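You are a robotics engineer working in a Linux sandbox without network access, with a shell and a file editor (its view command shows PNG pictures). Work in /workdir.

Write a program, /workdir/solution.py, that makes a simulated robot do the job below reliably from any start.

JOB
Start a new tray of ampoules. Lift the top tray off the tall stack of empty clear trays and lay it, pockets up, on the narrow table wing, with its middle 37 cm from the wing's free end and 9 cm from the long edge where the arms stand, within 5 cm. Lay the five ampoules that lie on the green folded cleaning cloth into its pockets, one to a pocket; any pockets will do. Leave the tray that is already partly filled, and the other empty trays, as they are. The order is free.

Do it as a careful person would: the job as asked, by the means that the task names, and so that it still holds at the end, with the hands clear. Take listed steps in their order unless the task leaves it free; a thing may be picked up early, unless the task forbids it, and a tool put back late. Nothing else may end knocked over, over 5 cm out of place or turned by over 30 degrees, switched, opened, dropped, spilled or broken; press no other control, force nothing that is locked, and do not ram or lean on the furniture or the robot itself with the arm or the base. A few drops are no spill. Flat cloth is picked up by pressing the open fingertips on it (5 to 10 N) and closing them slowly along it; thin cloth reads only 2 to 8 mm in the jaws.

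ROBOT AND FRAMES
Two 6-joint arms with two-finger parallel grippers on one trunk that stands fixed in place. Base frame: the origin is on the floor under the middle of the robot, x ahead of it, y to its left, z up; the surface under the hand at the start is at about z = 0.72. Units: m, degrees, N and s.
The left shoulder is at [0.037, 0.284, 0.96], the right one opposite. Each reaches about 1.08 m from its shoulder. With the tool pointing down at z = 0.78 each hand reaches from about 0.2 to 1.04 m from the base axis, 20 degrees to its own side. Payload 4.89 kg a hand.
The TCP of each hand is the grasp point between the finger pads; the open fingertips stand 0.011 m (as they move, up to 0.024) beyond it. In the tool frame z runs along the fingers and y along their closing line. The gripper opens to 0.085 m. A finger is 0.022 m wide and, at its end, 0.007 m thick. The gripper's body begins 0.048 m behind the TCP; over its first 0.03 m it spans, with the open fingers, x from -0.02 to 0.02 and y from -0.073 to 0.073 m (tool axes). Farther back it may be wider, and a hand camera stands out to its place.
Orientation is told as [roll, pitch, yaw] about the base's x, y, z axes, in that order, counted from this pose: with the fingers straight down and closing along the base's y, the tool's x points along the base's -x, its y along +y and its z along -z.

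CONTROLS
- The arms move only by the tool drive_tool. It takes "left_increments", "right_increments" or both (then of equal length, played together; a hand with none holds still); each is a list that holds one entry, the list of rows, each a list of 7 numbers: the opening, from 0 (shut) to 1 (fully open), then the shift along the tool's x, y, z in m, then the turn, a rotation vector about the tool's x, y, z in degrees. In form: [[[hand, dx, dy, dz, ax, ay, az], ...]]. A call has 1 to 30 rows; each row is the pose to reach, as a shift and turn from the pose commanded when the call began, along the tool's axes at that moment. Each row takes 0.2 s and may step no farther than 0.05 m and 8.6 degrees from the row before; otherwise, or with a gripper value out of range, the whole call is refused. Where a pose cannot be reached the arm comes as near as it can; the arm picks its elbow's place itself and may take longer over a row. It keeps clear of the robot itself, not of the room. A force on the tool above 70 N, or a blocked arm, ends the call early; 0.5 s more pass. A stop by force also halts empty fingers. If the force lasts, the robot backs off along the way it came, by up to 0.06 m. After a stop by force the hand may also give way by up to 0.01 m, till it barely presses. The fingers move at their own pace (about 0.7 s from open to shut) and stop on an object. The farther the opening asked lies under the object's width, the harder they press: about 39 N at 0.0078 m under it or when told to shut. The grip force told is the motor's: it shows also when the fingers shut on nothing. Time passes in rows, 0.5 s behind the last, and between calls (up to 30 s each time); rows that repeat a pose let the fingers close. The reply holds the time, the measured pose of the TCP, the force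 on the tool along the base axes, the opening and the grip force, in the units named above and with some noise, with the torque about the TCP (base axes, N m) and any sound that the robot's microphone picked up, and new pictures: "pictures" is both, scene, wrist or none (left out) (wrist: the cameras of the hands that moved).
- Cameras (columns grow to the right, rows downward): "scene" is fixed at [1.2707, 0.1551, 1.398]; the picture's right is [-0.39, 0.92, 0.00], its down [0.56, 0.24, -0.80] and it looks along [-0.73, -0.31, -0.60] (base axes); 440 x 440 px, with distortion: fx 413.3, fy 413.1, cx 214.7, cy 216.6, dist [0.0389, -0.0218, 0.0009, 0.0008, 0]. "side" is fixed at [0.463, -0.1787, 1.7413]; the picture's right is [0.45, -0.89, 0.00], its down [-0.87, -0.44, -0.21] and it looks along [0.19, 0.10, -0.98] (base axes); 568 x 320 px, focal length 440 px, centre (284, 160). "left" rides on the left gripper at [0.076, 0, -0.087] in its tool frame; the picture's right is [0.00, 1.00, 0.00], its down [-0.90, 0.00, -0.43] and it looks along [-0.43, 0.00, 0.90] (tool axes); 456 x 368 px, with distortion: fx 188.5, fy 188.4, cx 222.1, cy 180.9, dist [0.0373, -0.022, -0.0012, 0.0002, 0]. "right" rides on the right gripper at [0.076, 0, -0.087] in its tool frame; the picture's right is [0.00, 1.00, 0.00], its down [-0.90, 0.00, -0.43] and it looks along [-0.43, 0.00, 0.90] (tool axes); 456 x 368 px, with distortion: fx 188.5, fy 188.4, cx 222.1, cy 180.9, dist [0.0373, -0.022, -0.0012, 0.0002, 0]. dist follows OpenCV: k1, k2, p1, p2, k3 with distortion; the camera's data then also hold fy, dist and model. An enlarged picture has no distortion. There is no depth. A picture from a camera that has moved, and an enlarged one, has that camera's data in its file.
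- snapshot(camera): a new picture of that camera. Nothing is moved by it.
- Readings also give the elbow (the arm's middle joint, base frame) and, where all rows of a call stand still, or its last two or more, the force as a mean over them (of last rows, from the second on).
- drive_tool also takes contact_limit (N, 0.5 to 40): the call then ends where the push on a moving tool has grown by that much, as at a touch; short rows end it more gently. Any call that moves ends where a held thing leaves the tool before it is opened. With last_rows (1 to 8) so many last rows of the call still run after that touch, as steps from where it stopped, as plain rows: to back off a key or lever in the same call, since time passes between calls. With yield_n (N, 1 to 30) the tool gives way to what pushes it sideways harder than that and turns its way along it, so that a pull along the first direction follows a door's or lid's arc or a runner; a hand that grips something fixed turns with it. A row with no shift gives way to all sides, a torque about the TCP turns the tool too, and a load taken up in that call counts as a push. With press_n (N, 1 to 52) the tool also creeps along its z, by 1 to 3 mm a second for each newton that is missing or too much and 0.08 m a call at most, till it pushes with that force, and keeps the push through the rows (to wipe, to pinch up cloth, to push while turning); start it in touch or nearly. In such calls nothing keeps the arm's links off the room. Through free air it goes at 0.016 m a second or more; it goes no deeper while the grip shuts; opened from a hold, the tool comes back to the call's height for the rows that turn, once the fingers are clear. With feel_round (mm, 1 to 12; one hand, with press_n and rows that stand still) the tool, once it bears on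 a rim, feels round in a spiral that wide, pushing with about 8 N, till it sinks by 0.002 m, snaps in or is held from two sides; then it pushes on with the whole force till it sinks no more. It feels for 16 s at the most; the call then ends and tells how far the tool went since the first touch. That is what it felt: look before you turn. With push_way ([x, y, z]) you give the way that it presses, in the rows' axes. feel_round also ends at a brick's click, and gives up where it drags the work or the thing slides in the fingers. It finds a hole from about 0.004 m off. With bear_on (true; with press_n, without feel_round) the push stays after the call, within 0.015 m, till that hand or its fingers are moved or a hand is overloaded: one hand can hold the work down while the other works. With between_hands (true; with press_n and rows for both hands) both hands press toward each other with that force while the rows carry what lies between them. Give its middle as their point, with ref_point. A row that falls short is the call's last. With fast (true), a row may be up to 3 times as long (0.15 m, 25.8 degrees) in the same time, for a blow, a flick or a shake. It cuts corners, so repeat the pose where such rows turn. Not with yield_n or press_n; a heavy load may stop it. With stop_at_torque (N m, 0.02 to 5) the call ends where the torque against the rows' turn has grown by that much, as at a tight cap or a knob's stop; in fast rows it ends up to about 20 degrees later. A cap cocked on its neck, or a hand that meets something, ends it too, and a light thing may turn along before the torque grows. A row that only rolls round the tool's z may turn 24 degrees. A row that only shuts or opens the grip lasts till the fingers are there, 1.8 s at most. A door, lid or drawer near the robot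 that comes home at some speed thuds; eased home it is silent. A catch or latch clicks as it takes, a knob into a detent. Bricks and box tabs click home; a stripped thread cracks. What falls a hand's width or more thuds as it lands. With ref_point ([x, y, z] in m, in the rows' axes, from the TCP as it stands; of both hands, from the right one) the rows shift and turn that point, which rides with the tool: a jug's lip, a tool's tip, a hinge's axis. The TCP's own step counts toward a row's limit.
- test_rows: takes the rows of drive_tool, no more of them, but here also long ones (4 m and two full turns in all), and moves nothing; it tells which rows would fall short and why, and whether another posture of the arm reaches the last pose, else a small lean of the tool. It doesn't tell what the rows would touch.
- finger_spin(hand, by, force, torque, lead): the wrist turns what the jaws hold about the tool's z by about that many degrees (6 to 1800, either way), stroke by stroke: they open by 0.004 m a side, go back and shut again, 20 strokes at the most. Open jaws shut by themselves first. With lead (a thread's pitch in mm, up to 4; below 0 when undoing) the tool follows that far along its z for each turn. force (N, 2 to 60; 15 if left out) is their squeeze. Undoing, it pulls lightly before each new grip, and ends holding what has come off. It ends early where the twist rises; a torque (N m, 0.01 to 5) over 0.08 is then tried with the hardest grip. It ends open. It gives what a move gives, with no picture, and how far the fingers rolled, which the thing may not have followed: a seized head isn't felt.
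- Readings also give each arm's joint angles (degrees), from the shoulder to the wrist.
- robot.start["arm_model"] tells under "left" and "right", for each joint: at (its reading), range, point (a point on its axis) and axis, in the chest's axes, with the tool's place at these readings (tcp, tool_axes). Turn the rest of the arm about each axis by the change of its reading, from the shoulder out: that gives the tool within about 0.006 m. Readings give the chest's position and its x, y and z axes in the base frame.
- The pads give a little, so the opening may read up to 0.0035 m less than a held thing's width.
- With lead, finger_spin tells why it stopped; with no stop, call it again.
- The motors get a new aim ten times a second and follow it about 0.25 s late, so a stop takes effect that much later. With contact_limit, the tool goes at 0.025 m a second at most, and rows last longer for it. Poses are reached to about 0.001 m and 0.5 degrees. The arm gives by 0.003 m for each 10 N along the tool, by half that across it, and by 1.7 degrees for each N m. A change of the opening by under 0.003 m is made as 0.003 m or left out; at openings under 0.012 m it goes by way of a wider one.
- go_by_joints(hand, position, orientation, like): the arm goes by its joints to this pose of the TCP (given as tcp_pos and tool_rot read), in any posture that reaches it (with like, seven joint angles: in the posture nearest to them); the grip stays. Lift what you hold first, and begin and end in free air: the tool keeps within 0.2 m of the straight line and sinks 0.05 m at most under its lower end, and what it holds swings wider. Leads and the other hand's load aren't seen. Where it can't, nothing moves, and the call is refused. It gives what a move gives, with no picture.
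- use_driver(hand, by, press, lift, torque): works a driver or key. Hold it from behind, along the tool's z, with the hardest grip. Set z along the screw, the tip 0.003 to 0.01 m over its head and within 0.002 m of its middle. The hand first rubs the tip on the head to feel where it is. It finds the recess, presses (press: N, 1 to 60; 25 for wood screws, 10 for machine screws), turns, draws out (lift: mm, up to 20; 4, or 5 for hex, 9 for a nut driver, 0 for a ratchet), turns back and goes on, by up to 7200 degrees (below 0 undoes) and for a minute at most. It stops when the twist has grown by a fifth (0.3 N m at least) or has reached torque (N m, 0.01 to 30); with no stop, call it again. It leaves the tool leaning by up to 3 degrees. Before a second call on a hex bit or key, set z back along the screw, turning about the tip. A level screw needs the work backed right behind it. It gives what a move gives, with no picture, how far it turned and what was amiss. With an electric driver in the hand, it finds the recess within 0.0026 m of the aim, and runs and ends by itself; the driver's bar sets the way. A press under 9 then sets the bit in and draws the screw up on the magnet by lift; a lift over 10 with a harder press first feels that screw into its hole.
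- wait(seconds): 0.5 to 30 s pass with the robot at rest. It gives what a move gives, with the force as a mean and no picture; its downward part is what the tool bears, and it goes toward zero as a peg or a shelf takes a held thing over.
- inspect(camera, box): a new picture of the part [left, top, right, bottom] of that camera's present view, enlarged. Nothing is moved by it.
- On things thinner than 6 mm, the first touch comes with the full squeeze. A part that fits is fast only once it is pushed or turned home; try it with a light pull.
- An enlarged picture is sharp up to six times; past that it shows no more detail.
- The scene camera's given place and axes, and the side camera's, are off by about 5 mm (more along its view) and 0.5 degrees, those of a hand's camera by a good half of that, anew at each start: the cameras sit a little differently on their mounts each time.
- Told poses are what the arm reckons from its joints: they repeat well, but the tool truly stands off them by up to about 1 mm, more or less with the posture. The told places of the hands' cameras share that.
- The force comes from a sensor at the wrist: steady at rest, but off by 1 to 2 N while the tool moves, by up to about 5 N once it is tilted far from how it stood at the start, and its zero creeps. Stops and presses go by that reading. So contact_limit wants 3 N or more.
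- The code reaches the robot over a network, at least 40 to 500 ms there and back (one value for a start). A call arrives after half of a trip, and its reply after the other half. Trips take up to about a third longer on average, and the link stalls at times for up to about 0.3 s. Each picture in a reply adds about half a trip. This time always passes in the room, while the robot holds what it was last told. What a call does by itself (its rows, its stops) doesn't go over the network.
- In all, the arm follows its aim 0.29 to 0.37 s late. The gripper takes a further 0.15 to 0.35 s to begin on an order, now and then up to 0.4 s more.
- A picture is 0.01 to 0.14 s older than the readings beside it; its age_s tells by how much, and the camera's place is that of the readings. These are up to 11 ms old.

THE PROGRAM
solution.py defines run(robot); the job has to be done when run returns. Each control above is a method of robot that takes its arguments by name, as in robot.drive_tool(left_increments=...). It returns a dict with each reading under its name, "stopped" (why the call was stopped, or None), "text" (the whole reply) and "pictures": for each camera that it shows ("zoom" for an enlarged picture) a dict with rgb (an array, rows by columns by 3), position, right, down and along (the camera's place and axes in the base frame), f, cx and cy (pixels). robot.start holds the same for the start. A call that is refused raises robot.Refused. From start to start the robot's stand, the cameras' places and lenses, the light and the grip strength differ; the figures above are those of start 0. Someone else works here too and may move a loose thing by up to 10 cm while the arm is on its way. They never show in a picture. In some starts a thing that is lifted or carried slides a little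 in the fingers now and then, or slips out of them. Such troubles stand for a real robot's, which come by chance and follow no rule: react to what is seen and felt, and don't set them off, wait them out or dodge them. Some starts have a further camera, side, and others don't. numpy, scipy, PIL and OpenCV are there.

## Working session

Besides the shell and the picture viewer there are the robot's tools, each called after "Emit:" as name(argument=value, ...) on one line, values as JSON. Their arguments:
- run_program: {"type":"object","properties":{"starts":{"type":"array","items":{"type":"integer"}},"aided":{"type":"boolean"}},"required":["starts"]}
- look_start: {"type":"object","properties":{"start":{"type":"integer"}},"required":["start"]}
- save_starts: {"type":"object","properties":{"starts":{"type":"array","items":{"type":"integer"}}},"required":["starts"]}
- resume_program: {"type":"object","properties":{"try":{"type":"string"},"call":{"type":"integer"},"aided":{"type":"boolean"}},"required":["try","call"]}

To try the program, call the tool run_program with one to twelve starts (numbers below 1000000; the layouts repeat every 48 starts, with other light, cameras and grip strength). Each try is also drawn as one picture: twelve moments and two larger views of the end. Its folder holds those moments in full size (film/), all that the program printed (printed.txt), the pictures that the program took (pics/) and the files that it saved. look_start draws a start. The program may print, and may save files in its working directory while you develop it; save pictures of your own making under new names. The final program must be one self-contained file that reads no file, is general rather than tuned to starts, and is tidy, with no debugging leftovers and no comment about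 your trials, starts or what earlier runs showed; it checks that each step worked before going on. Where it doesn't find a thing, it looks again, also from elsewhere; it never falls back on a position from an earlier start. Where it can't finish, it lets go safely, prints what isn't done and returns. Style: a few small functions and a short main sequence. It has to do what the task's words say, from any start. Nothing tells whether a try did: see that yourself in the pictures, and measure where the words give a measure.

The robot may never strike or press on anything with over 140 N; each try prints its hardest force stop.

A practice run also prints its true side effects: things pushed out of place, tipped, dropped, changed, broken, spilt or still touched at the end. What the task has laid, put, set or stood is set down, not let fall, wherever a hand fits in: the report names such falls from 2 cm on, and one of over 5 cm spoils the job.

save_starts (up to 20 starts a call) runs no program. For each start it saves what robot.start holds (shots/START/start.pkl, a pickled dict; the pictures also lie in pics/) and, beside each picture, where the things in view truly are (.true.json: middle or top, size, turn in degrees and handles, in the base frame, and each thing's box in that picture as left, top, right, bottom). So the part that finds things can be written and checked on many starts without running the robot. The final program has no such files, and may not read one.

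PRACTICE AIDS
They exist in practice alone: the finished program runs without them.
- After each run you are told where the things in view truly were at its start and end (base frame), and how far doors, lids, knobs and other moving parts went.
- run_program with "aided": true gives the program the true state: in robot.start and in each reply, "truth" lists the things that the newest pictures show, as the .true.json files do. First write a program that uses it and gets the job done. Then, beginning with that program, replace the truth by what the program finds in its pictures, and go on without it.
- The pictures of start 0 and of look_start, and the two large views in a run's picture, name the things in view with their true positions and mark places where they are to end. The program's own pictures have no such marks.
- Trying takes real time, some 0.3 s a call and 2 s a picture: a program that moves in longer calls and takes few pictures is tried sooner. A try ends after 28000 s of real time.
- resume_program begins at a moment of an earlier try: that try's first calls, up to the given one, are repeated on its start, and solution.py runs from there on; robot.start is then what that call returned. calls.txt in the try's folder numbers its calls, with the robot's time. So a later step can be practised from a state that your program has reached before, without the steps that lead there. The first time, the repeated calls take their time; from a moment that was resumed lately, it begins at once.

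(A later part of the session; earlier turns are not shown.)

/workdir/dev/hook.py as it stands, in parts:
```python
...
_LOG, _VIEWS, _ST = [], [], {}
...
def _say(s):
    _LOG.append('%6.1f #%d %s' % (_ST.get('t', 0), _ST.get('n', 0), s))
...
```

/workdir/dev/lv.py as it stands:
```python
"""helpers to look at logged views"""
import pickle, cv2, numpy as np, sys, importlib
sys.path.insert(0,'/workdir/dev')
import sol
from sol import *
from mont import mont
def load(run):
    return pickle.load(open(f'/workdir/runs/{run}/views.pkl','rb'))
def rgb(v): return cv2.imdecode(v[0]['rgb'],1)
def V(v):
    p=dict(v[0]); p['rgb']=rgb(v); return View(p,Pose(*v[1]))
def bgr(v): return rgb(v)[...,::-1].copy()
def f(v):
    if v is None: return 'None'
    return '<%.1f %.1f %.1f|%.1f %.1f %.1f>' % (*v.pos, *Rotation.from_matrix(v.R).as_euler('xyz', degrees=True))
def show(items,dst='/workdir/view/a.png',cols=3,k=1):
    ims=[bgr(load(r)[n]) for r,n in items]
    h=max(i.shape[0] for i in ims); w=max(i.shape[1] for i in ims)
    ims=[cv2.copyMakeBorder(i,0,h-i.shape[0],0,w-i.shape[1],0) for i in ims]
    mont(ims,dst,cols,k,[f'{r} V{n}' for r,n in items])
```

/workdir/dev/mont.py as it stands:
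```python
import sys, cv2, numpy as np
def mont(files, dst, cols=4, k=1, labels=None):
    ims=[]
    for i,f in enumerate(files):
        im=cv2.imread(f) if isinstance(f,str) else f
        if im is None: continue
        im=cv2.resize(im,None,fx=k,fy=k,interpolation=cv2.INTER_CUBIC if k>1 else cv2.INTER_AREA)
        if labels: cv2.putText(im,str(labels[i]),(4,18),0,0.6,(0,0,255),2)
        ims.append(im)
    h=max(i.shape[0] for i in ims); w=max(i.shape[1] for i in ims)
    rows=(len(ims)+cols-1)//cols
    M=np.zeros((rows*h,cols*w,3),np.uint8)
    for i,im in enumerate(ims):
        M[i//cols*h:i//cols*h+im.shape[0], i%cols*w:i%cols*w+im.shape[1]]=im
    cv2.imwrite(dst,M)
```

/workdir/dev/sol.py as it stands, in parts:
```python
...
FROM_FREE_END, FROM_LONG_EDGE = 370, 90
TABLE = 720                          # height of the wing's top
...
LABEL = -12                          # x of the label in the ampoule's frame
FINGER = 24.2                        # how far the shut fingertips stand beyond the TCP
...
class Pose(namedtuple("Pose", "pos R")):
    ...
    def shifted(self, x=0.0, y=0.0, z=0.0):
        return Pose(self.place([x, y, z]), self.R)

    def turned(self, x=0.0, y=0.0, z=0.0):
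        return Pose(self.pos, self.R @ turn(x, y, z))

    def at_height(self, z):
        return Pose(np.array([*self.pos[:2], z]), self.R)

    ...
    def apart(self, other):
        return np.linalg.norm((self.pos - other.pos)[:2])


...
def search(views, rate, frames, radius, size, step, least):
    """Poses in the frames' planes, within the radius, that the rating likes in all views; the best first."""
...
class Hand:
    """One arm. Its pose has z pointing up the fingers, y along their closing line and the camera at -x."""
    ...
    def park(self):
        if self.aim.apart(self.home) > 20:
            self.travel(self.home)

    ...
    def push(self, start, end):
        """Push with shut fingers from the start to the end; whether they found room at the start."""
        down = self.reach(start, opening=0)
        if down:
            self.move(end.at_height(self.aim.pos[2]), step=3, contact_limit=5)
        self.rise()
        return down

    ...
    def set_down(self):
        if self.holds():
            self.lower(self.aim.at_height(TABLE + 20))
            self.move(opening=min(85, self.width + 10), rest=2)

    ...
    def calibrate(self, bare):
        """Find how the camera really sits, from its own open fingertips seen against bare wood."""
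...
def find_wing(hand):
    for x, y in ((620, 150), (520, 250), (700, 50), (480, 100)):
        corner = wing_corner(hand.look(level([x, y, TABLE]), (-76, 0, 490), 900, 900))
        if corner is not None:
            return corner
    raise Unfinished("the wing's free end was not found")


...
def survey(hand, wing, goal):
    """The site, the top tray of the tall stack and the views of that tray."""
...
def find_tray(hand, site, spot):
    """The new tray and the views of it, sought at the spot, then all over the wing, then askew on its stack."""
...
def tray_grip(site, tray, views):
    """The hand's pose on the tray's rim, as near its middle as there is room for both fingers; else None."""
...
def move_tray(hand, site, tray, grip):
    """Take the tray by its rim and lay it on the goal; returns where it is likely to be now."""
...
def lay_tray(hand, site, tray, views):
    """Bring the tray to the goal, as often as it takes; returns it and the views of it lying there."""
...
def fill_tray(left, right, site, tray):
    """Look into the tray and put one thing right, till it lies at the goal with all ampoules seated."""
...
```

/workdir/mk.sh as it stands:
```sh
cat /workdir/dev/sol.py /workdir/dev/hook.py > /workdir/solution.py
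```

```bash
cd /workdir/dev; cp sol.py sol_v5.py; cat > mover2.py <<'E'

# ======== practice: the laid tray is found in awkward places ========
class _Switch(Exception): pass
def find_ampoule(*a): raise _Switch
def _run(robot):
    rng = np.random.default_rng(int(robot.start['pictures']['scene']['rgb'].sum()) + 3)
    left, right = Hand(robot, "left"), Hand(robot, "right")
    left.other, right.other = right, left
    wing = find_wing(left); goal = wing.shifted(FROM_LONG_EDGE, -FROM_FREE_END)
    left.calibrate(goal); right.calibrate(goal)
    site, tray, views = survey(right, wing, goal)
    u = rng.uniform
    try:
        tray, views = lay_tray(right, site, tray, views)
        for dx, dy, yaw in ((u(-68, -52), u(-80, 80), u(-10, 10)), (u(0, 15), u(-100, -55), u(-2, 4)), (u(40, 75), u(72, 78), u(-5, 5)), (u(-25, -10), u(-90, 60), rng.choice([-1, 1]) * u(15, 35))):
            print('off', round(dx), round(dy), round(yaw), end=' '); _say('OFF')
            y0 = 45 if 0 <= dx < 20 else dy
            fake = goal.shifted(dx, y0).turned(z=yaw)
            move_tray(right, site._replace(goal=fake), tray, tray_grip(site, tray, views))
            if y0 != dy:
                line = fake.at_height(TABLE + FINGER + 3); right.push(line.shifted(y=92), line.shifted(y=78 + dy - y0))
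            n0 = sum('move_tray [' in l or 'push_clear [' in l for l in _LOG); _say('SWITCH')
            try: fill_tray(left, right, site, goal.shifted(z=6.7))
            except _Switch: pass
            print('ok in', sum('move_tray [' in l or 'push_clear [' in l for l in _LOG) - n0, end='; ')
            tray, views = find_tray(right, site, goal.shifted(z=20))
    except Unfinished as why:
        print('Not done:', why)
    for hand in (left, right):
        hand.set_down(); hand.park()
E
cd ..; cat dev/sol.py dev/hook.py dev/mover2.py > solution.py
```

```text
(no output)
```

Emit:
run_program(starts=[0,1,2,15], aided=true)

```text
start 0: the program ran to its end; ended at 511 s after 232 calls; force stops 0; side effects: none; picture: runs/031_start0/film.png
truly, at the start (base frame, m): empty ampoule tray middle [0.806, -0.179, 0.771], turned -88.0 degrees; narrow table wing top [0.69, -0.13, 0.72], turned -90.0 degrees; ampoule middle [0.636, -0.005, 0.745], turned -90.0 degrees; empty ampoule tray top [0.806, -0.179, 0.768], turned -88.0 degrees; ampoule middle [0.636, 0.04, 0.745], turned -90.0 degrees; ampoule middle [0.636, 0.085, 0.745], turned -90.0 degrees; ampoule middle [0.636, 0.13, 0.745], turned -90.0 degrees; ampoule middle [0.696, 0.06, 0.745], turned -90.0 degrees; ampoule middle [0.673, -0.215, 0.726], turned -87.0 degrees; ampoule middle [0.673, -0.228, 0.726], turned -87.0 degrees; ampoule middle [0.672, -0.202, 0.726], turned -87.0 degrees; ampoule middle [0.674, -0.241, 0.726], turned -87.0 degrees; ampoule middle [0.671, -0.189, 0.726], turned -87.0 degrees; ampoule middle [0.675, -0.254, 0.726], turned -87.0 degrees; begun ampoule tray middle [0.674, -0.248, 0.723], turned -87.0 degrees; empty ampoule tray middle [0.804, -0.179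, 0.764], turned -88.0 degrees
truly, at the end (base frame, m): empty ampoule tray middle [0.593, -0.174, 0.723], turned -90.0 degrees; narrow table wing top [0.69, -0.13, 0.72], turned -90.0 degrees; ampoule middle [0.636, -0.005, 0.745], turned -90.0 degrees; empty ampoule tray top [0.593, -0.174, 0.721], turned -90.0 degrees; ampoule middle [0.636, 0.04, 0.745], turned -90.0 degrees; ampoule middle [0.636, 0.085, 0.745], turned -90.0 degrees; ampoule middle [0.636, 0.13, 0.745], turned -90.0 degrees; ampoule middle [0.696, 0.06, 0.745], turned -90.0 degrees; short carton flap middle [0.513, -0.659, 0.824], turned to 3.9 degrees (shut 0.0, open 170.0); long carton flap middle [0.646, -0.478, 0.798], turned to 204.1 degrees (shut 0.0, open 170.0); ampoule middle [0.604, -0.567, 0.779], turned 79.0 degrees; ampoule middle [0.558, -0.603, 0.773], turned 87.0 degrees; ampoule middle [0.618, -0.57, 0.772], turned 101.0 degrees; ampoule middle [0.622, -0.578, 0.778], turned 106.0 degrees; ampoule middle [0.641, -0.557, 0.779], turned -69.0 degrees; ampoule middle [0.582, -0.616, 0.769], turned -94.0 degrees
truly, parts that move: short carton flap turns from 0 (shut) to 170 (open) degrees: 3.9 at the start, 3.9 to 3.9 on the way, 3.9 at the end; long carton flap turns from 0 (shut) to 170 (open) degrees: 204.1 at the start, 204.1 to 204.1 on the way, 204.1 at the end; carton end flap turns from 0 (shut) to 92 (open) degrees: 0 at the start, 0 to 0 on the way, 0 at the end; carton side panel turns from 86 (shut) to 0 (open) degrees: 0.9 at the start, 0.9 to 0.9 on the way, 0.9 at the end
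off -56 -71 1 ok in 1; off 6 -68 0 ok in 2; off 48 77 3 ok in 1; off -13 29 -33 ok in 1; t 510.6 trays 9 amps 0 nudges 0 slips 0

start 1: the program ran to its end; ended at 497 s after 199 calls; force stops 0; side effects: none; picture: runs/031_start1/film.png
truly, at the start (base frame, m): empty ampoule tray middle [0.906, -0.079, 0.771], turned -88.0 degrees; narrow table wing top [0.79, -0.03, 0.72], turned -90.0 degrees; ampoule middle [0.736, 0.095, 0.745], turned -90.0 degrees; empty ampoule tray top [0.906, -0.079, 0.768], turned -88.0 degrees; ampoule middle [0.736, 0.14, 0.745], turned -90.0 degrees; ampoule middle [0.736, 0.185, 0.745], turned -90.0 degrees; ampoule middle [0.736, 0.23, 0.745], turned -90.0 degrees; ampoule middle [0.796, 0.16, 0.745], turned -90.0 degrees; long carton flap middle [0.746, -0.378, 0.798], turned to 204.1 degrees (shut 0.0, open 170.0); ampoule middle [0.775, -0.154, 0.726], turned -87.0 degrees; ampoule middle [0.774, -0.141, 0.726], turned -87.0 degrees; ampoule middle [0.773, -0.128, 0.726], turned -87.0 degrees; begun ampoule tray middle [0.774, -0.148, 0.723], turned -87.0 degrees; ampoule middle [0.773, -0.115, 0.726], turned -87.0 degrees; ampoule middle [0.772, -0.102, 0.726], turned -87.0 degrees; ampoule middle [0.771, -0.089, 0.726], turned -87.0 degrees
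truly, at the end (base frame, m): empty ampoule tray middle [0.691, -0.075, 0.723], turned -90.0 degrees; narrow table wing top [0.79, -0.03, 0.72], turned -90.0 degrees; ampoule middle [0.736, 0.095, 0.745], turned -90.0 degrees; empty ampoule tray top [0.691, -0.075, 0.721], turned -90.0 degrees; ampoule middle [0.736, 0.14, 0.745], turned -90.0 degrees; ampoule middle [0.736, 0.185, 0.745], turned -90.0 degrees; ampoule middle [0.736, 0.23, 0.745], turned -90.0 degrees; ampoule middle [0.796, 0.16, 0.745], turned -90.0 degrees; short carton flap middle [0.613, -0.559, 0.824], turned to 3.9 degrees (shut 0.0, open 170.0); ampoule middle [0.658, -0.503, 0.773], turned 87.0 degrees; ampoule middle [0.647, -0.535, 0.769], turned -104.0 degrees; ampoule middle [0.653, -0.525, 0.769], turned 84.0 degrees; ampoule middle [0.682, -0.516, 0.769], turned -94.0 degrees; ampoule middle [0.681, -0.518, 0.78], turned -113.0 degrees; ampoule middle [0.671, -0.562, 0.778], turned -66.0 degrees; ampoule middle [0.67, -0.551, 0.775], turned -67.0 degrees
truly, parts that move: long carton flap turns from 0 (shut) to 170 (open) degrees: 204.1 at the start, 204.1 to 204.1 on the way, 204.1 at the end; short carton flap turns from 0 (shut) to 170 (open) degrees: 3.9 at the start, 3.9 to 3.9 on the way, 3.9 at the end; carton side panel turns from 86 (shut) to 0 (open) degrees: 0.9 at the start, 0.9 to 0.9 on the way, 0.9 at the end
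off -59 -59 10 ok in 1; off 3 -69 4 ok in 0; off 73 75 1 ok in 1; off -12 54 -29 ok in 1; t 497.1 trays 8 amps 0 nudges 0 slips 0

start 2: the program ran to its end; ended at 482 s after 216 calls; force stops 0; side effects: none; picture: runs/031_start2/film.png
truly, at the start (base frame, m): empty ampoule tray middle [0.806, -0.079, 0.771], turned -88.0 degrees; narrow table wing top [0.69, -0.03, 0.72], turned -90.0 degrees; ampoule middle [0.636, 0.095, 0.745], turned -90.0 degrees; empty ampoule tray top [0.806, -0.079, 0.768], turned -88.0 degrees; ampoule middle [0.636, 0.14, 0.745], turned -90.0 degrees; ampoule middle [0.636, 0.185, 0.745], turned -90.0 degrees; ampoule middle [0.636, 0.23, 0.745], turned -90.0 degrees; ampoule middle [0.696, 0.16, 0.745], turned -90.0 degrees; long carton flap middle [0.646, -0.378, 0.798], turned to 204.1 degrees (shut 0.0, open 170.0); empty ampoule tray middle [0.739, -0.252, 0.73], turned -179.0 degrees; empty ampoule tray middle [0.74, -0.252, 0.723], turned -178.0 degrees; folded cleaning cloth middle [0.63, 0.16, 0.73], turned -90.0 degrees; ampoule middle [0.675, -0.154, 0.726], turned -87.0 degrees; ampoule middle [0.674, -0.141, 0.726], turned -87.0 degrees; begun ampoule tray middle [0.674, -0.148, 0.723], turned -87.0 degrees; ampoule middle [0.673, -0.128, 0.726], turned -87.0 degrees
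truly, at the end (base frame, m): empty ampoule tray middle [0.576, -0.08, 0.723], turned -121.0 degrees; narrow table wing top [0.69, -0.03, 0.72], turned -90.0 degrees; ampoule middle [0.636, 0.095, 0.745], turned -90.0 degrees; empty ampoule tray top [0.576, -0.08, 0.721], turned -121.0 degrees; ampoule middle [0.636, 0.14, 0.745], turned -90.0 degrees; ampoule middle [0.636, 0.185, 0.745], turned -90.0 degrees; ampoule middle [0.636, 0.23, 0.745], turned -90.0 degrees; ampoule middle [0.696, 0.16, 0.745], turned -90.0 degrees; short carton flap middle [0.513, -0.559, 0.824], turned to 3.9 degrees (shut 0.0, open 170.0); ampoule middle [0.604, -0.467, 0.779], turned 79.0 degrees; ampoule middle [0.547, -0.535, 0.769], turned -104.0 degrees; ampoule middle [0.596, -0.524, 0.78], turned -21.0 degrees; ampoule middle [0.571, -0.562, 0.778], turned -66.0 degrees; ampoule middle [0.57, -0.551, 0.775], turned -67.0 degrees; ampoule middle [0.622, -0.478, 0.778], turned 106.0 degrees; ampoule middle [0.618, -0.47, 0.772], turned 101.0 degrees
truly, parts that move: long carton flap turns from 0 (shut) to 170 (open) degrees: 204.1 at the start, 204.1 to 204.1 on the way, 204.1 at the end; short carton flap turns from 0 (shut) to 170 (open) degrees: 3.9 at the start, 3.9 to 3.9 on the way, 3.9 at the end; carton side panel turns from 86 (shut) to 0 (open) degrees: 0.9 at the start, 0.9 to 0.9 on the way, 0.9 at the end; carton front panel turns from 86 (shut) to 0 (open) degrees: 0.9 at the start, 0.9 to 0.9 on the way, 0.9 at the end; carton end flap turns from 0 (shut) to 92 (open) degrees: 0 at the start, 0 to 0 on the way, 0 at the end
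off -54 77 -10 ok in 1; off 3 -57 2 ok in 1; off 66 75 4 ok in 2; off -17 -5 -31 ok in 0; t 481.8 trays 8 amps 0 nudges 0 slips 2

start 15: the program ran to its end; ended at 458 s after 202 calls; force stops 0; side effects: none; picture: runs/031_start15/film.png
truly, at the start (base frame, m): empty ampoule tray middle [0.906, -0.129, 0.771], turned -88.0 degrees; narrow table wing top [0.79, -0.08, 0.72], turned -90.0 degrees; ampoule middle [0.736, 0.045, 0.745], turned -90.0 degrees; empty ampoule tray top [0.906, -0.129, 0.768], turned -88.0 degrees; ampoule middle [0.736, 0.09, 0.745], turned -90.0 degrees; ampoule middle [0.736, 0.135, 0.745], turned -90.0 degrees; ampoule middle [0.736, 0.18, 0.745], turned -90.0 degrees; ampoule middle [0.796, 0.11, 0.745], turned -90.0 degrees; ampoule middle [0.773, -0.178, 0.726], turned -87.0 degrees; ampoule middle [0.773, -0.165, 0.726], turned -87.0 degrees; ampoule middle [0.774, -0.191, 0.726], turned -87.0 degrees; ampoule middle [0.772, -0.152, 0.726], turned -87.0 degrees; ampoule middle [0.775, -0.204, 0.726], turned -87.0 degrees; ampoule middle [0.771, -0.139, 0.726], turned -87.0 degrees; begun ampoule tray middle [0.774, -0.198, 0.723], turned -87.0 degrees; folded cleaning cloth middle [0.73, 0.11, 0.73], turned -90.0 degrees
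truly, at the end (base frame, m): empty ampoule tray middle [0.677, -0.119, 0.723], turned -114.0 degrees; narrow table wing top [0.79, -0.08, 0.72], turned -90.0 degrees; ampoule middle [0.736, 0.045, 0.745], turned -90.0 degrees; empty ampoule tray top [0.677, -0.119, 0.721], turned -114.0 degrees; ampoule middle [0.736, 0.09, 0.745], turned -90.0 degrees; ampoule middle [0.736, 0.135, 0.745], turned -90.0 degrees; ampoule middle [0.736, 0.18, 0.745], turned -90.0 degrees; ampoule middle [0.796, 0.111, 0.745], turned -90.0 degrees; short carton flap middle [0.613, -0.609, 0.824], turned to 3.9 degrees (shut 0.0, open 170.0); ampoule middle [0.639, -0.54, 0.769], turned -29.0 degrees; ampoule middle [0.658, -0.532, 0.776], turned -54.0 degrees; ampoule middle [0.667, -0.5, 0.774], turned 80.0 degrees; ampoule middle [0.658, -0.553, 0.773], turned 87.0 degrees; ampoule middle [0.668, -0.535, 0.769], turned -53.0 degrees; ampoule middle [0.679, -0.493, 0.769], turned -90.0 degrees; ampoule middle [0.692, -0.508, 0.769], turned -86.0 degrees
truly, parts that move: short carton flap turns from 0 (shut) to 170 (open) degrees: 3.9 at the start, 3.9 to 3.9 on the way, 3.9 at the end; carton side panel turns from 86 (shut) to 0 (open) degrees: 0.9 at the start, 0.9 to 0.9 on the way, 0.9 at the end; carton end flap turns from 0 (shut) to 92 (open) degrees: 0 at the start, 0 to 0 on the way, 0 at the end
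off -56 -31 4 ok in 1; off 0 -67 1 ok in 1; off 43 76 3 ok in 1; off -12 -1 -24 ok in 0; t 457.7 trays 8 amps 0 nudges 0 slips 0
```

```bash
cd /workdir; awk '/OFF/{n++} n==2' runs/031_start1/log.txt | grep -v " V[0-9]*$" | cut -c1-175 | sed -n '8,24p'
```

```text
 197.8 #83   r 2 rows open 54 -> [689.6 -73.7 756.6] [0.5, -0.1, -89.7] w 60.1 gf 18.4 F [0.2, 0.1, -0.3]  
 199.7 #84   r 4 rows open 54 -> [692.6 -28.9 750. ] [-0.2, 0.2, -86.3] w 60.1 gf 18.5 F [0.1, 0.0, 0.5]  
 202.2 #85   r 6 rows open 54 -> [693.3 -28.7 740.8] [-0.1, 0.1, -86.4] w 60.1 gf 18.5 F [0.3, -0.1, 1.7] lim STOP stopped in row 6 (right hand): the force on the tool changed
 203.7 #86   r 2 rows open 54 -> [693.3 -28.7 740.9] [-0.1, 0.2, -86.3] w 60.1 gf 18.1 F [0.3, 0.0, 0.5]  
 205.6 #87   r 2 rows open 70 -> [693.3 -28.7 740.9] [-0.1, 0.2, -86.3] w 70.0 gf 0.0 F [0.3, -0.1, 0.1]  
 207.5 #88   r 4 rows open 70 -> [693.  -28.9 766.4] [-0.1, 0.2, -86.3] w 70.0 gf 0.1 F [0.3, 0.1, -0.2]  
 207.5 #88 move_tray -> <693.3 -28.7 740.0|0.2 0.1 3.7>
 211.4 #89   r 14 rows open 0 -> [686.7  62.5 804.8] [-0.2, 0.1, 3.8] w 0.0 gf 18.9 F [0.1, 0.0, 0.2]  
 214.6 #90   r 10 rows open 0 -> [687.1  63.  755.6] [-0.2, 0.0, 3.8] w 0.0 gf 18.3 F [0.1, 0.3, 0.1] lim 
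 216.4 #91   r 4 rows open 0 -> [686.9  62.8 746.6] [-0.2, 0.1, 3.8] w 0.0 gf 18.9 F [-0.1, 0.2, 0.2] lim 
 223.5 #92   r 30 rows open 0 -> [692.6 -26.9 746.7] [-0.1, 0.0, 3.8] w 0.0 gf 18.3 F [0.1, 0.3, 0.3] lim 
 227.4 #93   r 14 rows open 0 -> [695.6 -65.3 746.6] [-0.2, 0.0, 3.8] w 0.0 gf 18.7 F [0.1, 0.4, 0.0] lim 
 229.3 #94   r 4 rows open 0 -> [695.5 -65.3 771.8] [-0.2, 0.0, 3.8] w 0.0 gf 18.1 F [0.5, 0.1, -0.4]  
 229.3 #94 SWITCH
 233.7 #95   r 16 rows open 0 -> [ 450.3 -451.5 1078.6] [0.0, -0.2, 0.2] w 0.0 gf 18.9 F [0.2, 0.2, 0.4]  
 238.6 #96   l 19 rows open 85 -> [754.5 -54.3 789.9] [0.0, 0.0, -0.1] w 85.1 gf 0.0 F [-0.4, 0.2, 0.5]  
 241.3 #98   l 5 rows open 85 -> [694.2 -94.2 790.2] [0.0, 0.0, -0.1] w 85.1 gf 0.0 F [-0.1, -0.1, 0.8]  
```

```bash
cd /workdir; awk '/OFF/{n++} n==2' runs/031_start1/log.txt | cut -c1-150 | awk '/SWITCH/{p=1} p' | grep -v " [lr] [0-9]* rows" | head -12; cd dev; python3 - <<'E'
from lv import *
D=load('031_start1')
for n,v in enumerate(D):
    T=[t for t in (v[2] or []) if t['name']=='empty ampoule tray' and 'centre' in t]
    if 14<n<26: print(n,T[0]['centre'] if T else None, end='; ')
E
```

```text
 229.3 #94 SWITCH
 238.6 #97 V21
 241.3 #99 V22
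 241.3 #99 look_into_tray -> [<701.0 -82.3 726.4|-0.1 -0.1 3.3>, []]
 252.4 #102 V23
 255.0 #104 V24
 255.0 #104 best_fit -> [<701.8 -80.6 726.7|-0.5 -1.0 3.7>, 1.00]
 255.0 #104 best_fit -> [<692.5 -68.7 745.5|-3.3 2.1 2.0>, 0.49]
 255.0 #104 best_fit -> [<771.7 -78.7 726.2|-1.2 -1.1 2.5>, 0.49]
 255.0 #104 best_fit -> [<770.6 -65.0 727.4|-0.3 -0.6 2.7>, 0.44]
 255.0 #104 best_fit -> [<708.1 -72.8 750.6|7.2 2.4 2.0>, 0.63]
 255.0 #104 best_fit -> [<700.3 -56.9 726.5|-0.3 -1.0 3.7>, 0.63]
15 [0.69, -0.075, 0.723]; 16 [0.69, -0.075, 0.723]; 17 [0.69, -0.075, 0.723]; 18 [0.69, -0.075, 0.723]; 19 [0.69, -0.075, 0.723]; 20 [0.69, -0.075, 0.723]; 21 [0.701, -0.082, 0.723]; 22 [0.701, -0.082, 0.723]; 23 [0.701, -0.082, 0.723]; 24 [0.701, -0.082, 0.723]; 25 [0.763, 0.0, 0.723]; 
```

```bash
cd /workdir/dev; cat >> hook.py <<'E'
import sys as _sys
_fit0 = fit
def fit(views, outline, guess, slack, reach):
    r = _fit0(views, outline, guess, slack, reach); who = _sys._getframe(1).f_code.co_name
    if who in ('calibrate', 'look_into_tray', 'move_ampoule'): _say('AGREE %s %.2f' % (who, r[1]))
    elif outline is ampoule_outline: _ST.setdefault('fits', []).append(r)
    return r
_ma0 = measure_ampoules
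def measure_ampoules(views, guesses):
    _ST['fits'] = []; found = _ma0(views, guesses); who = _sys._getframe(1).f_code.co_name
    for p in found: _say('AGREE amp_%s %.2f' % (who, [a for q, a in _ST['fits'] if q is p][0]))
    _say('AGREE false_%s %.2f' % (who, max([0] + [a for q, a in _ST['fits'] if all(q.shifted(LABEL).apart(p.shifted(LABEL)) > 8 for p in found)])))
    for p in found: _say('AGREE flipgap_%s %.2f' % (who, [a for q, a in _ST['fits'] if q is p][0] - max([0] + [a for q, a in _ST['fits'] if q.shifted(LABEL).apart(p.shifted(LABEL)) <= 8 and q.R[:, 0] @ p.R[:, 0] < 0])))
    return found
E
cat > ag.py <<'E'
import sys,glob,re,collections,numpy as np
A=collections.defaultdict(list)
for p in sys.argv[1:]:
    for d in glob.glob(f'/workdir/runs/{p}'):
        for l in open(d+'/log.txt'):
            m=re.search(r'AGREE (\S+) (\S+)',l)
            if m: A[m[1]].append((float(m[2]),d.split('start')[-1]))
for k,v in A.items():
    v.sort(reverse=k.startswith('false')); print(k,len(v),'median',v[len(v)//2][0],'worst',*['%.2f(%s)'%x for x in v[:5]])
E
cd ..; sh mk.sh; python3 -c "
import numpy as np; print(np.random.default_rng(7).integers(2000,999999,48).tolist())"
```

```text
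[945014, 625844, 684810, 897418, 579135, 776133, 833982, 226756, 57420, 301565, 286496, 873805, 912797, 7254, 500786, 821585, 133177, 797474, 120844, 468998, 816831, 304426, 342919, 279868, 720031, 256359, 990477, 446185, 479192, 505538, 583377, 554389, 510427, 995508, 808047, 793075, 700873, 622934, 342343, 988981, 467297, 216877, 845396, 161891, 857733, 613313, 116483, 45854]
```

Emit:
run_program(starts=[945014,625844,684810,897418,579135,776133,833982,226756,57420,301565,286496,873805])

```text
start 945014: the program ran to its end; ended at 277 s after 144 calls; force stops 0; side effects: none; picture: runs/032_start945014/film.png
truly, at the start (base frame, m): empty ampoule tray middle [0.906, -0.129, 0.771], turned -88.0 degrees; narrow table wing top [0.79, -0.08, 0.72], turned -90.0 degrees; ampoule middle [0.736, 0.045, 0.745], turned -90.0 degrees; empty ampoule tray top [0.906, -0.129, 0.768], turned -88.0 degrees; ampoule middle [0.736, 0.09, 0.745], turned -90.0 degrees; ampoule middle [0.736, 0.135, 0.745], turned -90.0 degrees; ampoule middle [0.736, 0.18, 0.745], turned -90.0 degrees; ampoule middle [0.796, 0.11, 0.745], turned -90.0 degrees; long carton flap middle [0.746, -0.428, 0.798], turned to 204.1 degrees (shut 0.0, open 170.0); folded cleaning cloth middle [0.73, 0.11, 0.73], turned -90.0 degrees; carton end flap middle [0.909, 0.174, 0.729], turned to 0.0 degrees (shut 0.0, open 92.0); ampoule middle [0.775, -0.204, 0.726], turned -87.0 degrees; ampoule middle [0.774, -0.191, 0.726], turned -87.0 degrees; ampoule middle [0.773, -0.178, 0.726], turned -87.0 degrees; begun ampoule tray middle [0.774, -0.198, 0.723], turned -87.0 degrees; ampoule middle [0.773, -0.165, 0.726], turned -87.0 degrees
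truly, at the end (base frame, m): empty ampoule tray middle [0.685, -0.122, 0.723], turned -89.0 degrees; narrow table wing top [0.79, -0.08, 0.72], turned -90.0 degrees; ampoule middle [0.685, -0.181, 0.726], turned -90.0 degrees; empty ampoule tray top [0.685, -0.122, 0.721], turned -89.0 degrees; ampoule middle [0.684, -0.155, 0.726], turned -89.0 degrees; ampoule middle [0.685, -0.102, 0.726], turned -89.0 degrees; ampoule middle [0.684, -0.077, 0.726], turned -90.0 degrees; ampoule middle [0.685, -0.129, 0.726], turned -90.0 degrees; short carton flap middle [0.613, -0.609, 0.824], turned to 3.9 degrees (shut 0.0, open 170.0); ampoule middle [0.622, -0.61, 0.769], turned -37.0 degrees; ampoule middle [0.647, -0.585, 0.769], turned -104.0 degrees; ampoule middle [0.681, -0.568, 0.78], turned -113.0 degrees; ampoule middle [0.629, -0.64, 0.769], turned 121.0 degrees; ampoule middle [0.696, -0.574, 0.78], turned -21.0 degrees; ampoule middle [0.671, -0.612, 0.778], turned -66.0 degrees; long carton flap middle [0.746, -0.428, 0.798], turned to 204.1 degrees (shut 0.0, open 170.0)
truly, parts that move: long carton flap turns from 0 (shut) to 170 (open) degrees: 204.1 at the start, 204.1 to 204.1 on the way, 204.1 at the end; carton end flap turns from 0 (shut) to 92 (open) degrees: 0 at the start, 0 to 0 on the way, 0 at the end; short carton flap turns from 0 (shut) to 170 (open) degrees: 3.9 at the start, 3.9 to 3.9 on the way, 3.9 at the end; carton side panel turns from 86 (shut) to 0 (open) degrees: 0.9 at the start, 0.9 to 0.9 on the way, 0.9 at the end; carton front panel turns from 86 (shut) to 0 (open) degrees: 0.9 at the start, 0.9 to 0.9 on the way, 0.9 at the end; carton side panel turns from 86 (shut) to 0 (open) degrees: 0.9 at the start, 0.9 to 0.9 on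 the way, 0.9 at the end; carton side panel turns from 86 (shut) to 0 (open) degrees: 0.9 at the start, 0.9 to 0.9 on the way, 0.9 at the end
Done: the new tray lies at its place with five ampoules in its pockets.
t 277.1 trays 1 amps 5 nudges 0 slips 0

start 625844: the program ran to its end; ended at 256 s after 145 calls; force stops 0; side effects: none; picture: runs/032_start625844/film.png
truly, at the start (base frame, m): empty ampoule tray middle [0.806, -0.079, 0.771], turned -88.0 degrees; narrow table wing top [0.69, -0.03, 0.72], turned -90.0 degrees; ampoule middle [0.636, 0.095, 0.745], turned -90.0 degrees; empty ampoule tray top [0.806, -0.079, 0.768], turned -88.0 degrees; ampoule middle [0.636, 0.14, 0.745], turned -90.0 degrees; ampoule middle [0.636, 0.185, 0.745], turned -90.0 degrees; ampoule middle [0.636, 0.23, 0.745], turned -90.0 degrees; ampoule middle [0.696, 0.16, 0.745], turned -90.0 degrees; long carton flap middle [0.646, -0.378, 0.798], turned to 204.1 degrees (shut 0.0, open 170.0); ampoule middle [0.675, -0.154, 0.726], turned -87.0 degrees; ampoule middle [0.674, -0.141, 0.726], turned -87.0 degrees; begun ampoule tray middle [0.674, -0.148, 0.723], turned -87.0 degrees; ampoule middle [0.673, -0.128, 0.726], turned -87.0 degrees; ampoule middle [0.673, -0.115, 0.726], turned -87.0 degrees; ampoule middle [0.672, -0.102, 0.726], turned -87.0 degrees; ampoule middle [0.579, -0.443, 0.769], turned -90.0 degrees
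truly, at the end (base frame, m): empty ampoule tray middle [0.585, -0.067, 0.723], turned -90.0 degrees; narrow table wing top [0.69, -0.03, 0.72], turned -90.0 degrees; ampoule middle [0.585, -0.126, 0.726], turned -90.0 degrees; empty ampoule tray top [0.585, -0.067, 0.721], turned -90.0 degrees; ampoule middle [0.584, -0.099, 0.726], turned -90.0 degrees; ampoule middle [0.585, -0.048, 0.726], turned -91.0 degrees; ampoule middle [0.585, -0.021, 0.726], turned -90.0 degrees; ampoule middle [0.585, -0.074, 0.726], turned -90.0 degrees; short carton flap middle [0.513, -0.559, 0.824], turned to 3.9 degrees (shut 0.0, open 170.0); ampoule middle [0.526, -0.47, 0.769], turned 163.0 degrees; ampoule middle [0.539, -0.49, 0.769], turned -29.0 degrees; ampoule middle [0.558, -0.482, 0.776], turned -54.0 degrees; ampoule middle [0.567, -0.45, 0.774], turned 80.0 degrees; ampoule middle [0.604, -0.467, 0.779], turned 79.0 degrees; ampoule middle [0.568, -0.485, 0.769], turned -53.0 degrees; ampoule middle [0.592, -0.458, 0.769], turned -86.0 degrees
truly, parts that move: long carton flap turns from 0 (shut) to 170 (open) degrees: 204.1 at the start, 204.1 to 204.1 on the way, 204.1 at the end; short carton flap turns from 0 (shut) to 170 (open) degrees: 3.9 at the start, 3.9 to 3.9 on the way, 3.9 at the end; carton end flap turns from 0 (shut) to 92 (open) degrees: 0 at the start, 0 to 0 on the way, 0 at the end; carton side panel turns from 86 (shut) to 0 (open) degrees: 0.9 at the start, 0.9 to 0.9 on the way, 0.9 at the end; carton front panel turns from 86 (shut) to 0 (open) degrees: 0.9 at the start, 0.9 to 0.9 on the way, 0.9 at the end; carton end flap turns from 0 (shut) to 92 (open) degrees: 0 at the start, 0 to 0 on the way, 0 at the end; carton end flap turns from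 0 (shut) to 92 (open) degrees: 0 at the start, 0 to 0 on the way, 0 at the end; carton side panel turns from 86 (shut) to 0 (open) degrees: 0.9 at the start, 0.9 to 0.9 on the way, 0.9 at the end
Done: the new tray lies at its place with five ampoules in its pockets.
t 255.7 trays 1 amps 5 nudges 0 slips 0

start 684810: the program ran to its end; ended at 251 s after 144 calls; force stops 0; side effects: none; picture: runs/032_start684810/film.png
truly, at the start (base frame, m): empty ampoule tray middle [0.856, -0.129, 0.771], turned -88.0 degrees; narrow table wing top [0.74, -0.08, 0.72], turned -90.0 degrees; ampoule middle [0.686, 0.045, 0.745], turned -90.0 degrees; empty ampoule tray top [0.856, -0.129, 0.768], turned -88.0 degrees; ampoule middle [0.686, 0.09, 0.745], turned -90.0 degrees; ampoule middle [0.686, 0.135, 0.745], turned -90.0 degrees; ampoule middle [0.686, 0.18, 0.745], turned -90.0 degrees; ampoule middle [0.746, 0.11, 0.745], turned -90.0 degrees; long carton flap middle [0.696, -0.428, 0.798], turned to 204.1 degrees (shut 0.0, open 170.0); empty ampoule tray middle [0.789, -0.302, 0.73], turned -179.0 degrees; ampoule middle [0.729, -0.51, 0.779], turned -40.0 degrees; ampoule middle [0.744, -0.511, 0.781], turned 138.0 degrees; empty ampoule tray middle [0.79, -0.302, 0.723], turned -178.0 degrees; ampoule middle [0.654, -0.517, 0.779], turned 79.0 degrees; ampoule middle [0.695, -0.526, 0.776], turned 96.0 degrees; ampoule middle [0.725, -0.204, 0.726], turned -87.0 degrees
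truly, at the end (base frame, m): empty ampoule tray middle [0.634, -0.123, 0.723], turned -89.0 degrees; narrow table wing top [0.74, -0.08, 0.72], turned -90.0 degrees; ampoule middle [0.635, -0.182, 0.726], turned -89.0 degrees; empty ampoule tray top [0.634, -0.123, 0.721], turned -89.0 degrees; ampoule middle [0.634, -0.156, 0.726], turned -89.0 degrees; ampoule middle [0.634, -0.104, 0.726], turned -88.0 degrees; ampoule middle [0.632, -0.078, 0.726], turned 91.0 degrees; ampoule middle [0.634, -0.13, 0.726], turned -89.0 degrees; short carton flap middle [0.563, -0.609, 0.824], turned to 3.9 degrees (shut 0.0, open 170.0); long carton flap middle [0.696, -0.428, 0.798], turned to 204.1 degrees (shut 0.0, open 170.0); ampoule middle [0.672, -0.528, 0.778], turned 106.0 degrees; ampoule middle [0.682, -0.499, 0.769], turned -102.0 degrees; ampoule middle [0.691, -0.507, 0.779], turned -69.0 degrees; ampoule middle [0.673, -0.548, 0.776], turned 17.0 degrees; ampoule middle [0.682, -0.543, 0.778], turned 43.0 degrees; ampoule middle [0.695, -0.526, 0.776], turned 96.0 degrees
truly, parts that move: long carton flap turns from 0 (shut) to 170 (open) degrees: 204.1 at the start, 204.1 to 204.1 on the way, 204.1 at the end; short carton flap turns from 0 (shut) to 170 (open) degrees: 3.9 at the start, 3.9 to 3.9 on the way, 3.9 at the end; carton side panel turns from 86 (shut) to 0 (open) degrees: 0.9 at the start, 0.9 to 0.9 on the way, 0.9 at the end; carton front panel turns from 86 (shut) to 0 (open) degrees: 0.9 at the start, 0.9 to 0.9 on the way, 0.9 at the end; carton end flap turns from 0 (shut) to 92 (open) degrees: 0 at the start, 0 to 0 on the way, 0 at the end; carton end flap turns from 0 (shut) to 92 (open) degrees: 0 at the start, 0 to 0 on the way, 0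 at the end; carton side panel turns from 86 (shut) to 0 (open) degrees: 0.9 at the start, 0.9 to 0.9 on the way, 0.9 at the end; carton side panel turns from 86 (shut) to 0 (open) degrees: 0.9 at the start, 0.9 to 0.9 on the way, 0.9 at the end
Done: the new tray lies at its place with five ampoules in its pockets.
t 250.8 trays 1 amps 5 nudges 0 slips 0

start 897418: the program ran to its end; ended at 245 s after 144 calls; force stops 0; side effects: none; picture: runs/032_start897418/film.png
truly, at the start (base frame, m): empty ampoule tray middle [0.806, -0.129, 0.771], turned -88.0 degrees; narrow table wing top [0.69, -0.08, 0.72], turned -90.0 degrees; ampoule middle [0.636, 0.045, 0.745], turned -90.0 degrees; empty ampoule tray top [0.806, -0.129, 0.768], turned -88.0 degrees; ampoule middle [0.636, 0.09, 0.745], turned -90.0 degrees; ampoule middle [0.636, 0.135, 0.745], turned -90.0 degrees; ampoule middle [0.636, 0.18, 0.745], turned -90.0 degrees; ampoule middle [0.696, 0.11, 0.745], turned -90.0 degrees; folded cleaning cloth middle [0.63, 0.11, 0.73], turned -90.0 degrees; long carton flap middle [0.646, -0.428, 0.798], turned to 204.1 degrees (shut 0.0, open 170.0); ampoule middle [0.675, -0.204, 0.726], turned -87.0 degrees; ampoule middle [0.674, -0.191, 0.726], turned -87.0 degrees; ampoule middle [0.673, -0.178, 0.726], turned -87.0 degrees; ampoule middle [0.673, -0.165, 0.726], turned -87.0 degrees; ampoule middle [0.672, -0.152, 0.726], turned -87.0 degrees; begun ampoule tray middle [0.674, -0.198, 0.723], turned -87.0 degrees
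truly, at the end (base frame, m): empty ampoule tray middle [0.579, -0.121, 0.723], turned -89.0 degrees; narrow table wing top [0.69, -0.08, 0.72], turned -90.0 degrees; ampoule middle [0.579, -0.179, 0.726], turned -89.0 degrees; empty ampoule tray top [0.579, -0.121, 0.721], turned -89.0 degrees; ampoule middle [0.579, -0.154, 0.726], turned -90.0 degrees; ampoule middle [0.578, -0.102, 0.726], turned -90.0 degrees; ampoule middle [0.578, -0.076, 0.726], turned -90.0 degrees; ampoule middle [0.579, -0.128, 0.726], turned -90.0 degrees; short carton flap middle [0.513, -0.609, 0.824], turned to 3.9 degrees (shut 0.0, open 170.0); ampoule middle [0.604, -0.517, 0.779], turned 79.0 degrees; long carton flap middle [0.646, -0.428, 0.798], turned to 204.1 degrees (shut 0.0, open 170.0); ampoule middle [0.596, -0.574, 0.78], turned -21.0 degrees; ampoule middle [0.618, -0.52, 0.772], turned 101.0 degrees; ampoule middle [0.622, -0.528, 0.778], turned 106.0 degrees; ampoule middle [0.641, -0.507, 0.779], turned -69.0 degrees; ampoule middle [0.632, -0.499, 0.769], turned -102.0 degrees
truly, parts that move: long carton flap turns from 0 (shut) to 170 (open) degrees: 204.1 at the start, 204.1 to 204.1 on the way, 204.1 at the end; short carton flap turns from 0 (shut) to 170 (open) degrees: 3.9 at the start, 3.9 to 3.9 on the way, 3.9 at the end; carton side panel turns from 86 (shut) to 0 (open) degrees: 0.9 at the start, 0.9 to 0.9 on the way, 0.9 at the end; carton front panel turns from 86 (shut) to 0 (open) degrees: 0.9 at the start, 0.9 to 0.9 on the way, 0.9 at the end; carton end flap turns from 0 (shut) to 92 (open) degrees: 0 at the start, 0 to 0 on the way, 0 at the end; carton end flap turns from 0 (shut) to 92 (open) degrees: 0 at the start, 0 to 0 on the way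, 0 at the end; carton side panel turns from 86 (shut) to 0 (open) degrees: 0.9 at the start, 0.9 to 0.9 on the way, 0.9 at the end; carton side panel turns from 86 (shut) to 0 (open) degrees: 0.9 at the start, 0.9 to 0.9 on the way, 0.9 at the end
Done: the new tray lies at its place with five ampoules in its pockets.
t 244.5 trays 1 amps 5 nudges 0 slips 0

start 579135: the program ran to its end; ended at 281 s after 144 calls; force stops 0; side effects: none; picture: runs/032_start579135/film.png
truly, at the start (base frame, m): empty ampoule tray middle [0.906, -0.129, 0.771], turned -88.0 degrees; narrow table wing top [0.79, -0.08, 0.72], turned -90.0 degrees; ampoule middle [0.736, 0.045, 0.745], turned -90.0 degrees; empty ampoule tray top [0.906, -0.129, 0.768], turned -88.0 degrees; ampoule middle [0.736, 0.09, 0.745], turned -90.0 degrees; ampoule middle [0.736, 0.135, 0.745], turned -90.0 degrees; ampoule middle [0.736, 0.18, 0.745], turned -90.0 degrees; ampoule middle [0.796, 0.11, 0.745], turned -90.0 degrees; folded cleaning cloth middle [0.73, 0.11, 0.73], turned -90.0 degrees; ampoule middle [0.773, -0.178, 0.726], turned -87.0 degrees; ampoule middle [0.773, -0.165, 0.726], turned -87.0 degrees; ampoule middle [0.774, -0.191, 0.726], turned -87.0 degrees; ampoule middle [0.772, -0.152, 0.726], turned -87.0 degrees; ampoule middle [0.775, -0.204, 0.726], turned -87.0 degrees; ampoule middle [0.771, -0.139, 0.726], turned -87.0 degrees; begun ampoule tray middle [0.774, -0.198, 0.723], turned -87.0 degrees
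truly, at the end (base frame, m): empty ampoule tray middle [0.682, -0.122, 0.723], turned -87.0 degrees; narrow table wing top [0.79, -0.08, 0.72], turned -90.0 degrees; ampoule middle [0.685, -0.18, 0.726], turned -86.0 degrees; empty ampoule tray top [0.682, -0.122, 0.721], turned -87.0 degrees; ampoule middle [0.683, -0.155, 0.726], turned -87.0 degrees; ampoule middle [0.68, -0.103, 0.726], turned -87.0 degrees; ampoule middle [0.679, -0.077, 0.726], turned -86.0 degrees; ampoule middle [0.682, -0.129, 0.726], turned -87.0 degrees; short carton flap middle [0.613, -0.609, 0.824], turned to 3.9 degrees (shut 0.0, open 170.0); ampoule middle [0.626, -0.52, 0.769], turned 163.0 degrees; ampoule middle [0.639, -0.54, 0.769], turned -29.0 degrees; ampoule middle [0.658, -0.532, 0.776], turned -54.0 degrees; ampoule middle [0.667, -0.5, 0.774], turned 80.0 degrees; ampoule middle [0.668, -0.535, 0.769], turned -53.0 degrees; ampoule middle [0.692, -0.508, 0.769], turned -86.0 degrees; ampoule middle [0.704, -0.517, 0.779], turned 79.0 degrees
truly, parts that move: short carton flap turns from 0 (shut) to 170 (open) degrees: 3.9 at the start, 3.9 to 3.9 on the way, 3.9 at the end; carton side panel turns from 86 (shut) to 0 (open) degrees: 0.9 at the start, 0.9 to 0.9 on the way, 0.9 at the end; carton front panel turns from 86 (shut) to 0 (open) degrees: 0.9 at the start, 0.9 to 0.9 on the way, 0.9 at the end; carton end flap turns from 0 (shut) to 92 (open) degrees: 0 at the start, 0 to 0 on the way, 0 at the end; carton end flap turns from 0 (shut) to 92 (open) degrees: 0 at the start, 0 to 0 on the way, 0 at the end; carton side panel turns from 86 (shut) to 0 (open) degrees: 0.9 at the start, 0.9 to 0.9 on the way, 0.9 at the end; carton side panel turns from 86 (shut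) to 0 (open) degrees: 0.9 at the start, 0.9 to 0.9 on the way, 0.9 at the end; carton end flap turns from 0 (shut) to 92 (open) degrees: 0 at the start, 0 to 0 on the way, 0 at the end
Done: the new tray lies at its place with five ampoules in its pockets.
t 280.5 trays 1 amps 5 nudges 0 slips 0

start 776133: the program ran to its end; ended at 287 s after 144 calls; force stops 0; side effects: none; picture: runs/032_start776133/film.png
truly, at the start (base frame, m): empty ampoule tray middle [0.906, -0.129, 0.771], turned -88.0 degrees; narrow table wing top [0.79, -0.08, 0.72], turned -90.0 degrees; ampoule middle [0.736, 0.045, 0.745], turned -90.0 degrees; empty ampoule tray top [0.906, -0.129, 0.768], turned -88.0 degrees; ampoule middle [0.736, 0.09, 0.745], turned -90.0 degrees; ampoule middle [0.736, 0.135, 0.745], turned -90.0 degrees; ampoule middle [0.736, 0.18, 0.745], turned -90.0 degrees; ampoule middle [0.796, 0.11, 0.745], turned -90.0 degrees; folded cleaning cloth middle [0.73, 0.11, 0.73], turned -90.0 degrees; carton end flap middle [0.909, 0.174, 0.729], turned to 0.0 degrees (shut 0.0, open 92.0); carton side panel middle [0.88, 0.098, 0.73], turned to 0.9 degrees (shut 86.0, open 0.0); ampoule middle [0.772, -0.152, 0.726], turned -87.0 degrees; ampoule middle [0.773, -0.165, 0.726], turned -87.0 degrees; ampoule middle [0.771, -0.139, 0.726], turned -87.0 degrees; ampoule middle [0.773, -0.178, 0.726], turned -87.0 degrees; ampoule middle [0.774, -0.191, 0.726], turned -87.0 degrees
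truly, at the end (base frame, m): empty ampoule tray middle [0.687, -0.125, 0.723], turned -89.0 degrees; narrow table wing top [0.79, -0.08, 0.72], turned -90.0 degrees; ampoule middle [0.687, -0.183, 0.726], turned -89.0 degrees; empty ampoule tray top [0.687, -0.125, 0.721], turned -89.0 degrees; ampoule middle [0.687, -0.157, 0.726], turned -90.0 degrees; ampoule middle [0.686, -0.105, 0.726], turned -90.0 degrees; ampoule middle [0.686, -0.079, 0.726], turned -90.0 degrees; ampoule middle [0.687, -0.131, 0.726], turned -90.0 degrees; short carton flap middle [0.613, -0.609, 0.824], turned to 3.9 degrees (shut 0.0, open 170.0); ampoule middle [0.639, -0.54, 0.769], turned -29.0 degrees; ampoule middle [0.658, -0.532, 0.776], turned -54.0 degrees; ampoule middle [0.667, -0.5, 0.774], turned 80.0 degrees; ampoule middle [0.658, -0.553, 0.773], turned 87.0 degrees; ampoule middle [0.668, -0.535, 0.769], turned -53.0 degrees; ampoule middle [0.679, -0.493, 0.769], turned -90.0 degrees; ampoule middle [0.692, -0.508, 0.769], turned -86.0 degrees
truly, parts that move: carton end flap turns from 0 (shut) to 92 (open) degrees: 0 at the start, 0 to 0 on the way, 0 at the end; carton side panel turns from 86 (shut) to 0 (open) degrees: 0.9 at the start, 0.9 to 0.9 on the way, 0.9 at the end; short carton flap turns from 0 (shut) to 170 (open) degrees: 3.9 at the start, 3.9 to 3.9 on the way, 3.9 at the end; carton front panel turns from 86 (shut) to 0 (open) degrees: 0.9 at the start, 0.9 to 0.9 on the way, 0.9 at the end; carton end flap turns from 0 (shut) to 92 (open) degrees: 0 at the start, 0 to 0 on the way, 0 at the end; carton end flap turns from 0 (shut) to 92 (open) degrees: 0 at the start, 0 to 0 on the way, 0 at the end
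Done: the new tray lies at its place with five ampoules in its pockets.
t 286.4 trays 1 amps 5 nudges 0 slips 0

start 833982: the program ran to its end; ended at 212 s after 144 calls; force stops 0; side effects: none; picture: runs/032_start833982/film.png
truly, at the start (base frame, m): empty ampoule tray middle [0.906, -0.079, 0.771], turned -88.0 degrees; narrow table wing top [0.79, -0.03, 0.72], turned -90.0 degrees; ampoule middle [0.736, 0.095, 0.745], turned -90.0 degrees; empty ampoule tray top [0.906, -0.079, 0.768], turned -88.0 degrees; ampoule middle [0.736, 0.14, 0.745], turned -90.0 degrees; ampoule middle [0.736, 0.185, 0.745], turned -90.0 degrees; ampoule middle [0.736, 0.23, 0.745], turned -90.0 degrees; ampoule middle [0.796, 0.16, 0.745], turned -90.0 degrees; long carton flap middle [0.746, -0.378, 0.798], turned to 204.1 degrees (shut 0.0, open 170.0); ampoule middle [0.775, -0.154, 0.726], turned -87.0 degrees; ampoule middle [0.774, -0.141, 0.726], turned -87.0 degrees; begun ampoule tray middle [0.774, -0.148, 0.723], turned -87.0 degrees; ampoule middle [0.773, -0.128, 0.726], turned -87.0 degrees; ampoule middle [0.773, -0.115, 0.726], turned -87.0 degrees; ampoule middle [0.704, -0.467, 0.779], turned 79.0 degrees; ampoule middle [0.772, -0.102, 0.726], turned -87.0 degrees
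truly, at the end (base frame, m): empty ampoule tray middle [0.68, -0.071, 0.723], turned -89.0 degrees; narrow table wing top [0.79, -0.03, 0.72], turned -90.0 degrees; ampoule middle [0.681, -0.129, 0.726], turned -89.0 degrees; empty ampoule tray top [0.68, -0.071, 0.721], turned -89.0 degrees; ampoule middle [0.68, -0.103, 0.726], turned -89.0 degrees; ampoule middle [0.679, -0.051, 0.726], turned -90.0 degrees; ampoule middle [0.679, -0.026, 0.726], turned -90.0 degrees; ampoule middle [0.68, -0.077, 0.726], turned -89.0 degrees; short carton flap middle [0.613, -0.559, 0.824], turned to 3.9 degrees (shut 0.0, open 170.0); ampoule middle [0.639, -0.49, 0.769], turned -29.0 degrees; ampoule middle [0.622, -0.56, 0.769], turned -37.0 degrees; ampoule middle [0.658, -0.482, 0.776], turned -54.0 degrees; ampoule middle [0.658, -0.503, 0.773], turned 87.0 degrees; ampoule middle [0.647, -0.535, 0.769], turned -104.0 degrees; ampoule middle [0.653, -0.525, 0.769], turned 84.0 degrees; ampoule middle [0.668, -0.485, 0.769], turned -53.0 degrees
truly, parts that move: long carton flap turns from 0 (shut) to 170 (open) degrees: 204.1 at the start, 204.1 to 204.1 on the way, 204.1 at the end; short carton flap turns from 0 (shut) to 170 (open) degrees: 3.9 at the start, 3.9 to 3.9 on the way, 3.9 at the end; carton side panel turns from 86 (shut) to 0 (open) degrees: 0.9 at the start, 0.9 to 0.9 on the way, 0.9 at the end; carton front panel turns from 86 (shut) to 0 (open) degrees: 0.9 at the start, 0.9 to 0.9 on the way, 0.9 at the end; carton end flap turns from 0 (shut) to 92 (open) degrees: 0 at the start, 0 to 0 on the way, 0 at the end; carton end flap turns from 0 (shut) to 92 (open) degrees: 0 at the start, 0 to 0 on the way, 0 at the end; carton side panel turns from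 86 (shut) to 0 (open) degrees: 0.9 at the start, 0.9 to 0.9 on the way, 0.9 at the end; carton side panel turns from 86 (shut) to 0 (open) degrees: 0.9 at the start, 0.9 to 0.9 on the way, 0.9 at the end
Done: the new tray lies at its place with five ampoules in its pockets.
t 211.9 trays 1 amps 5 nudges 0 slips 0

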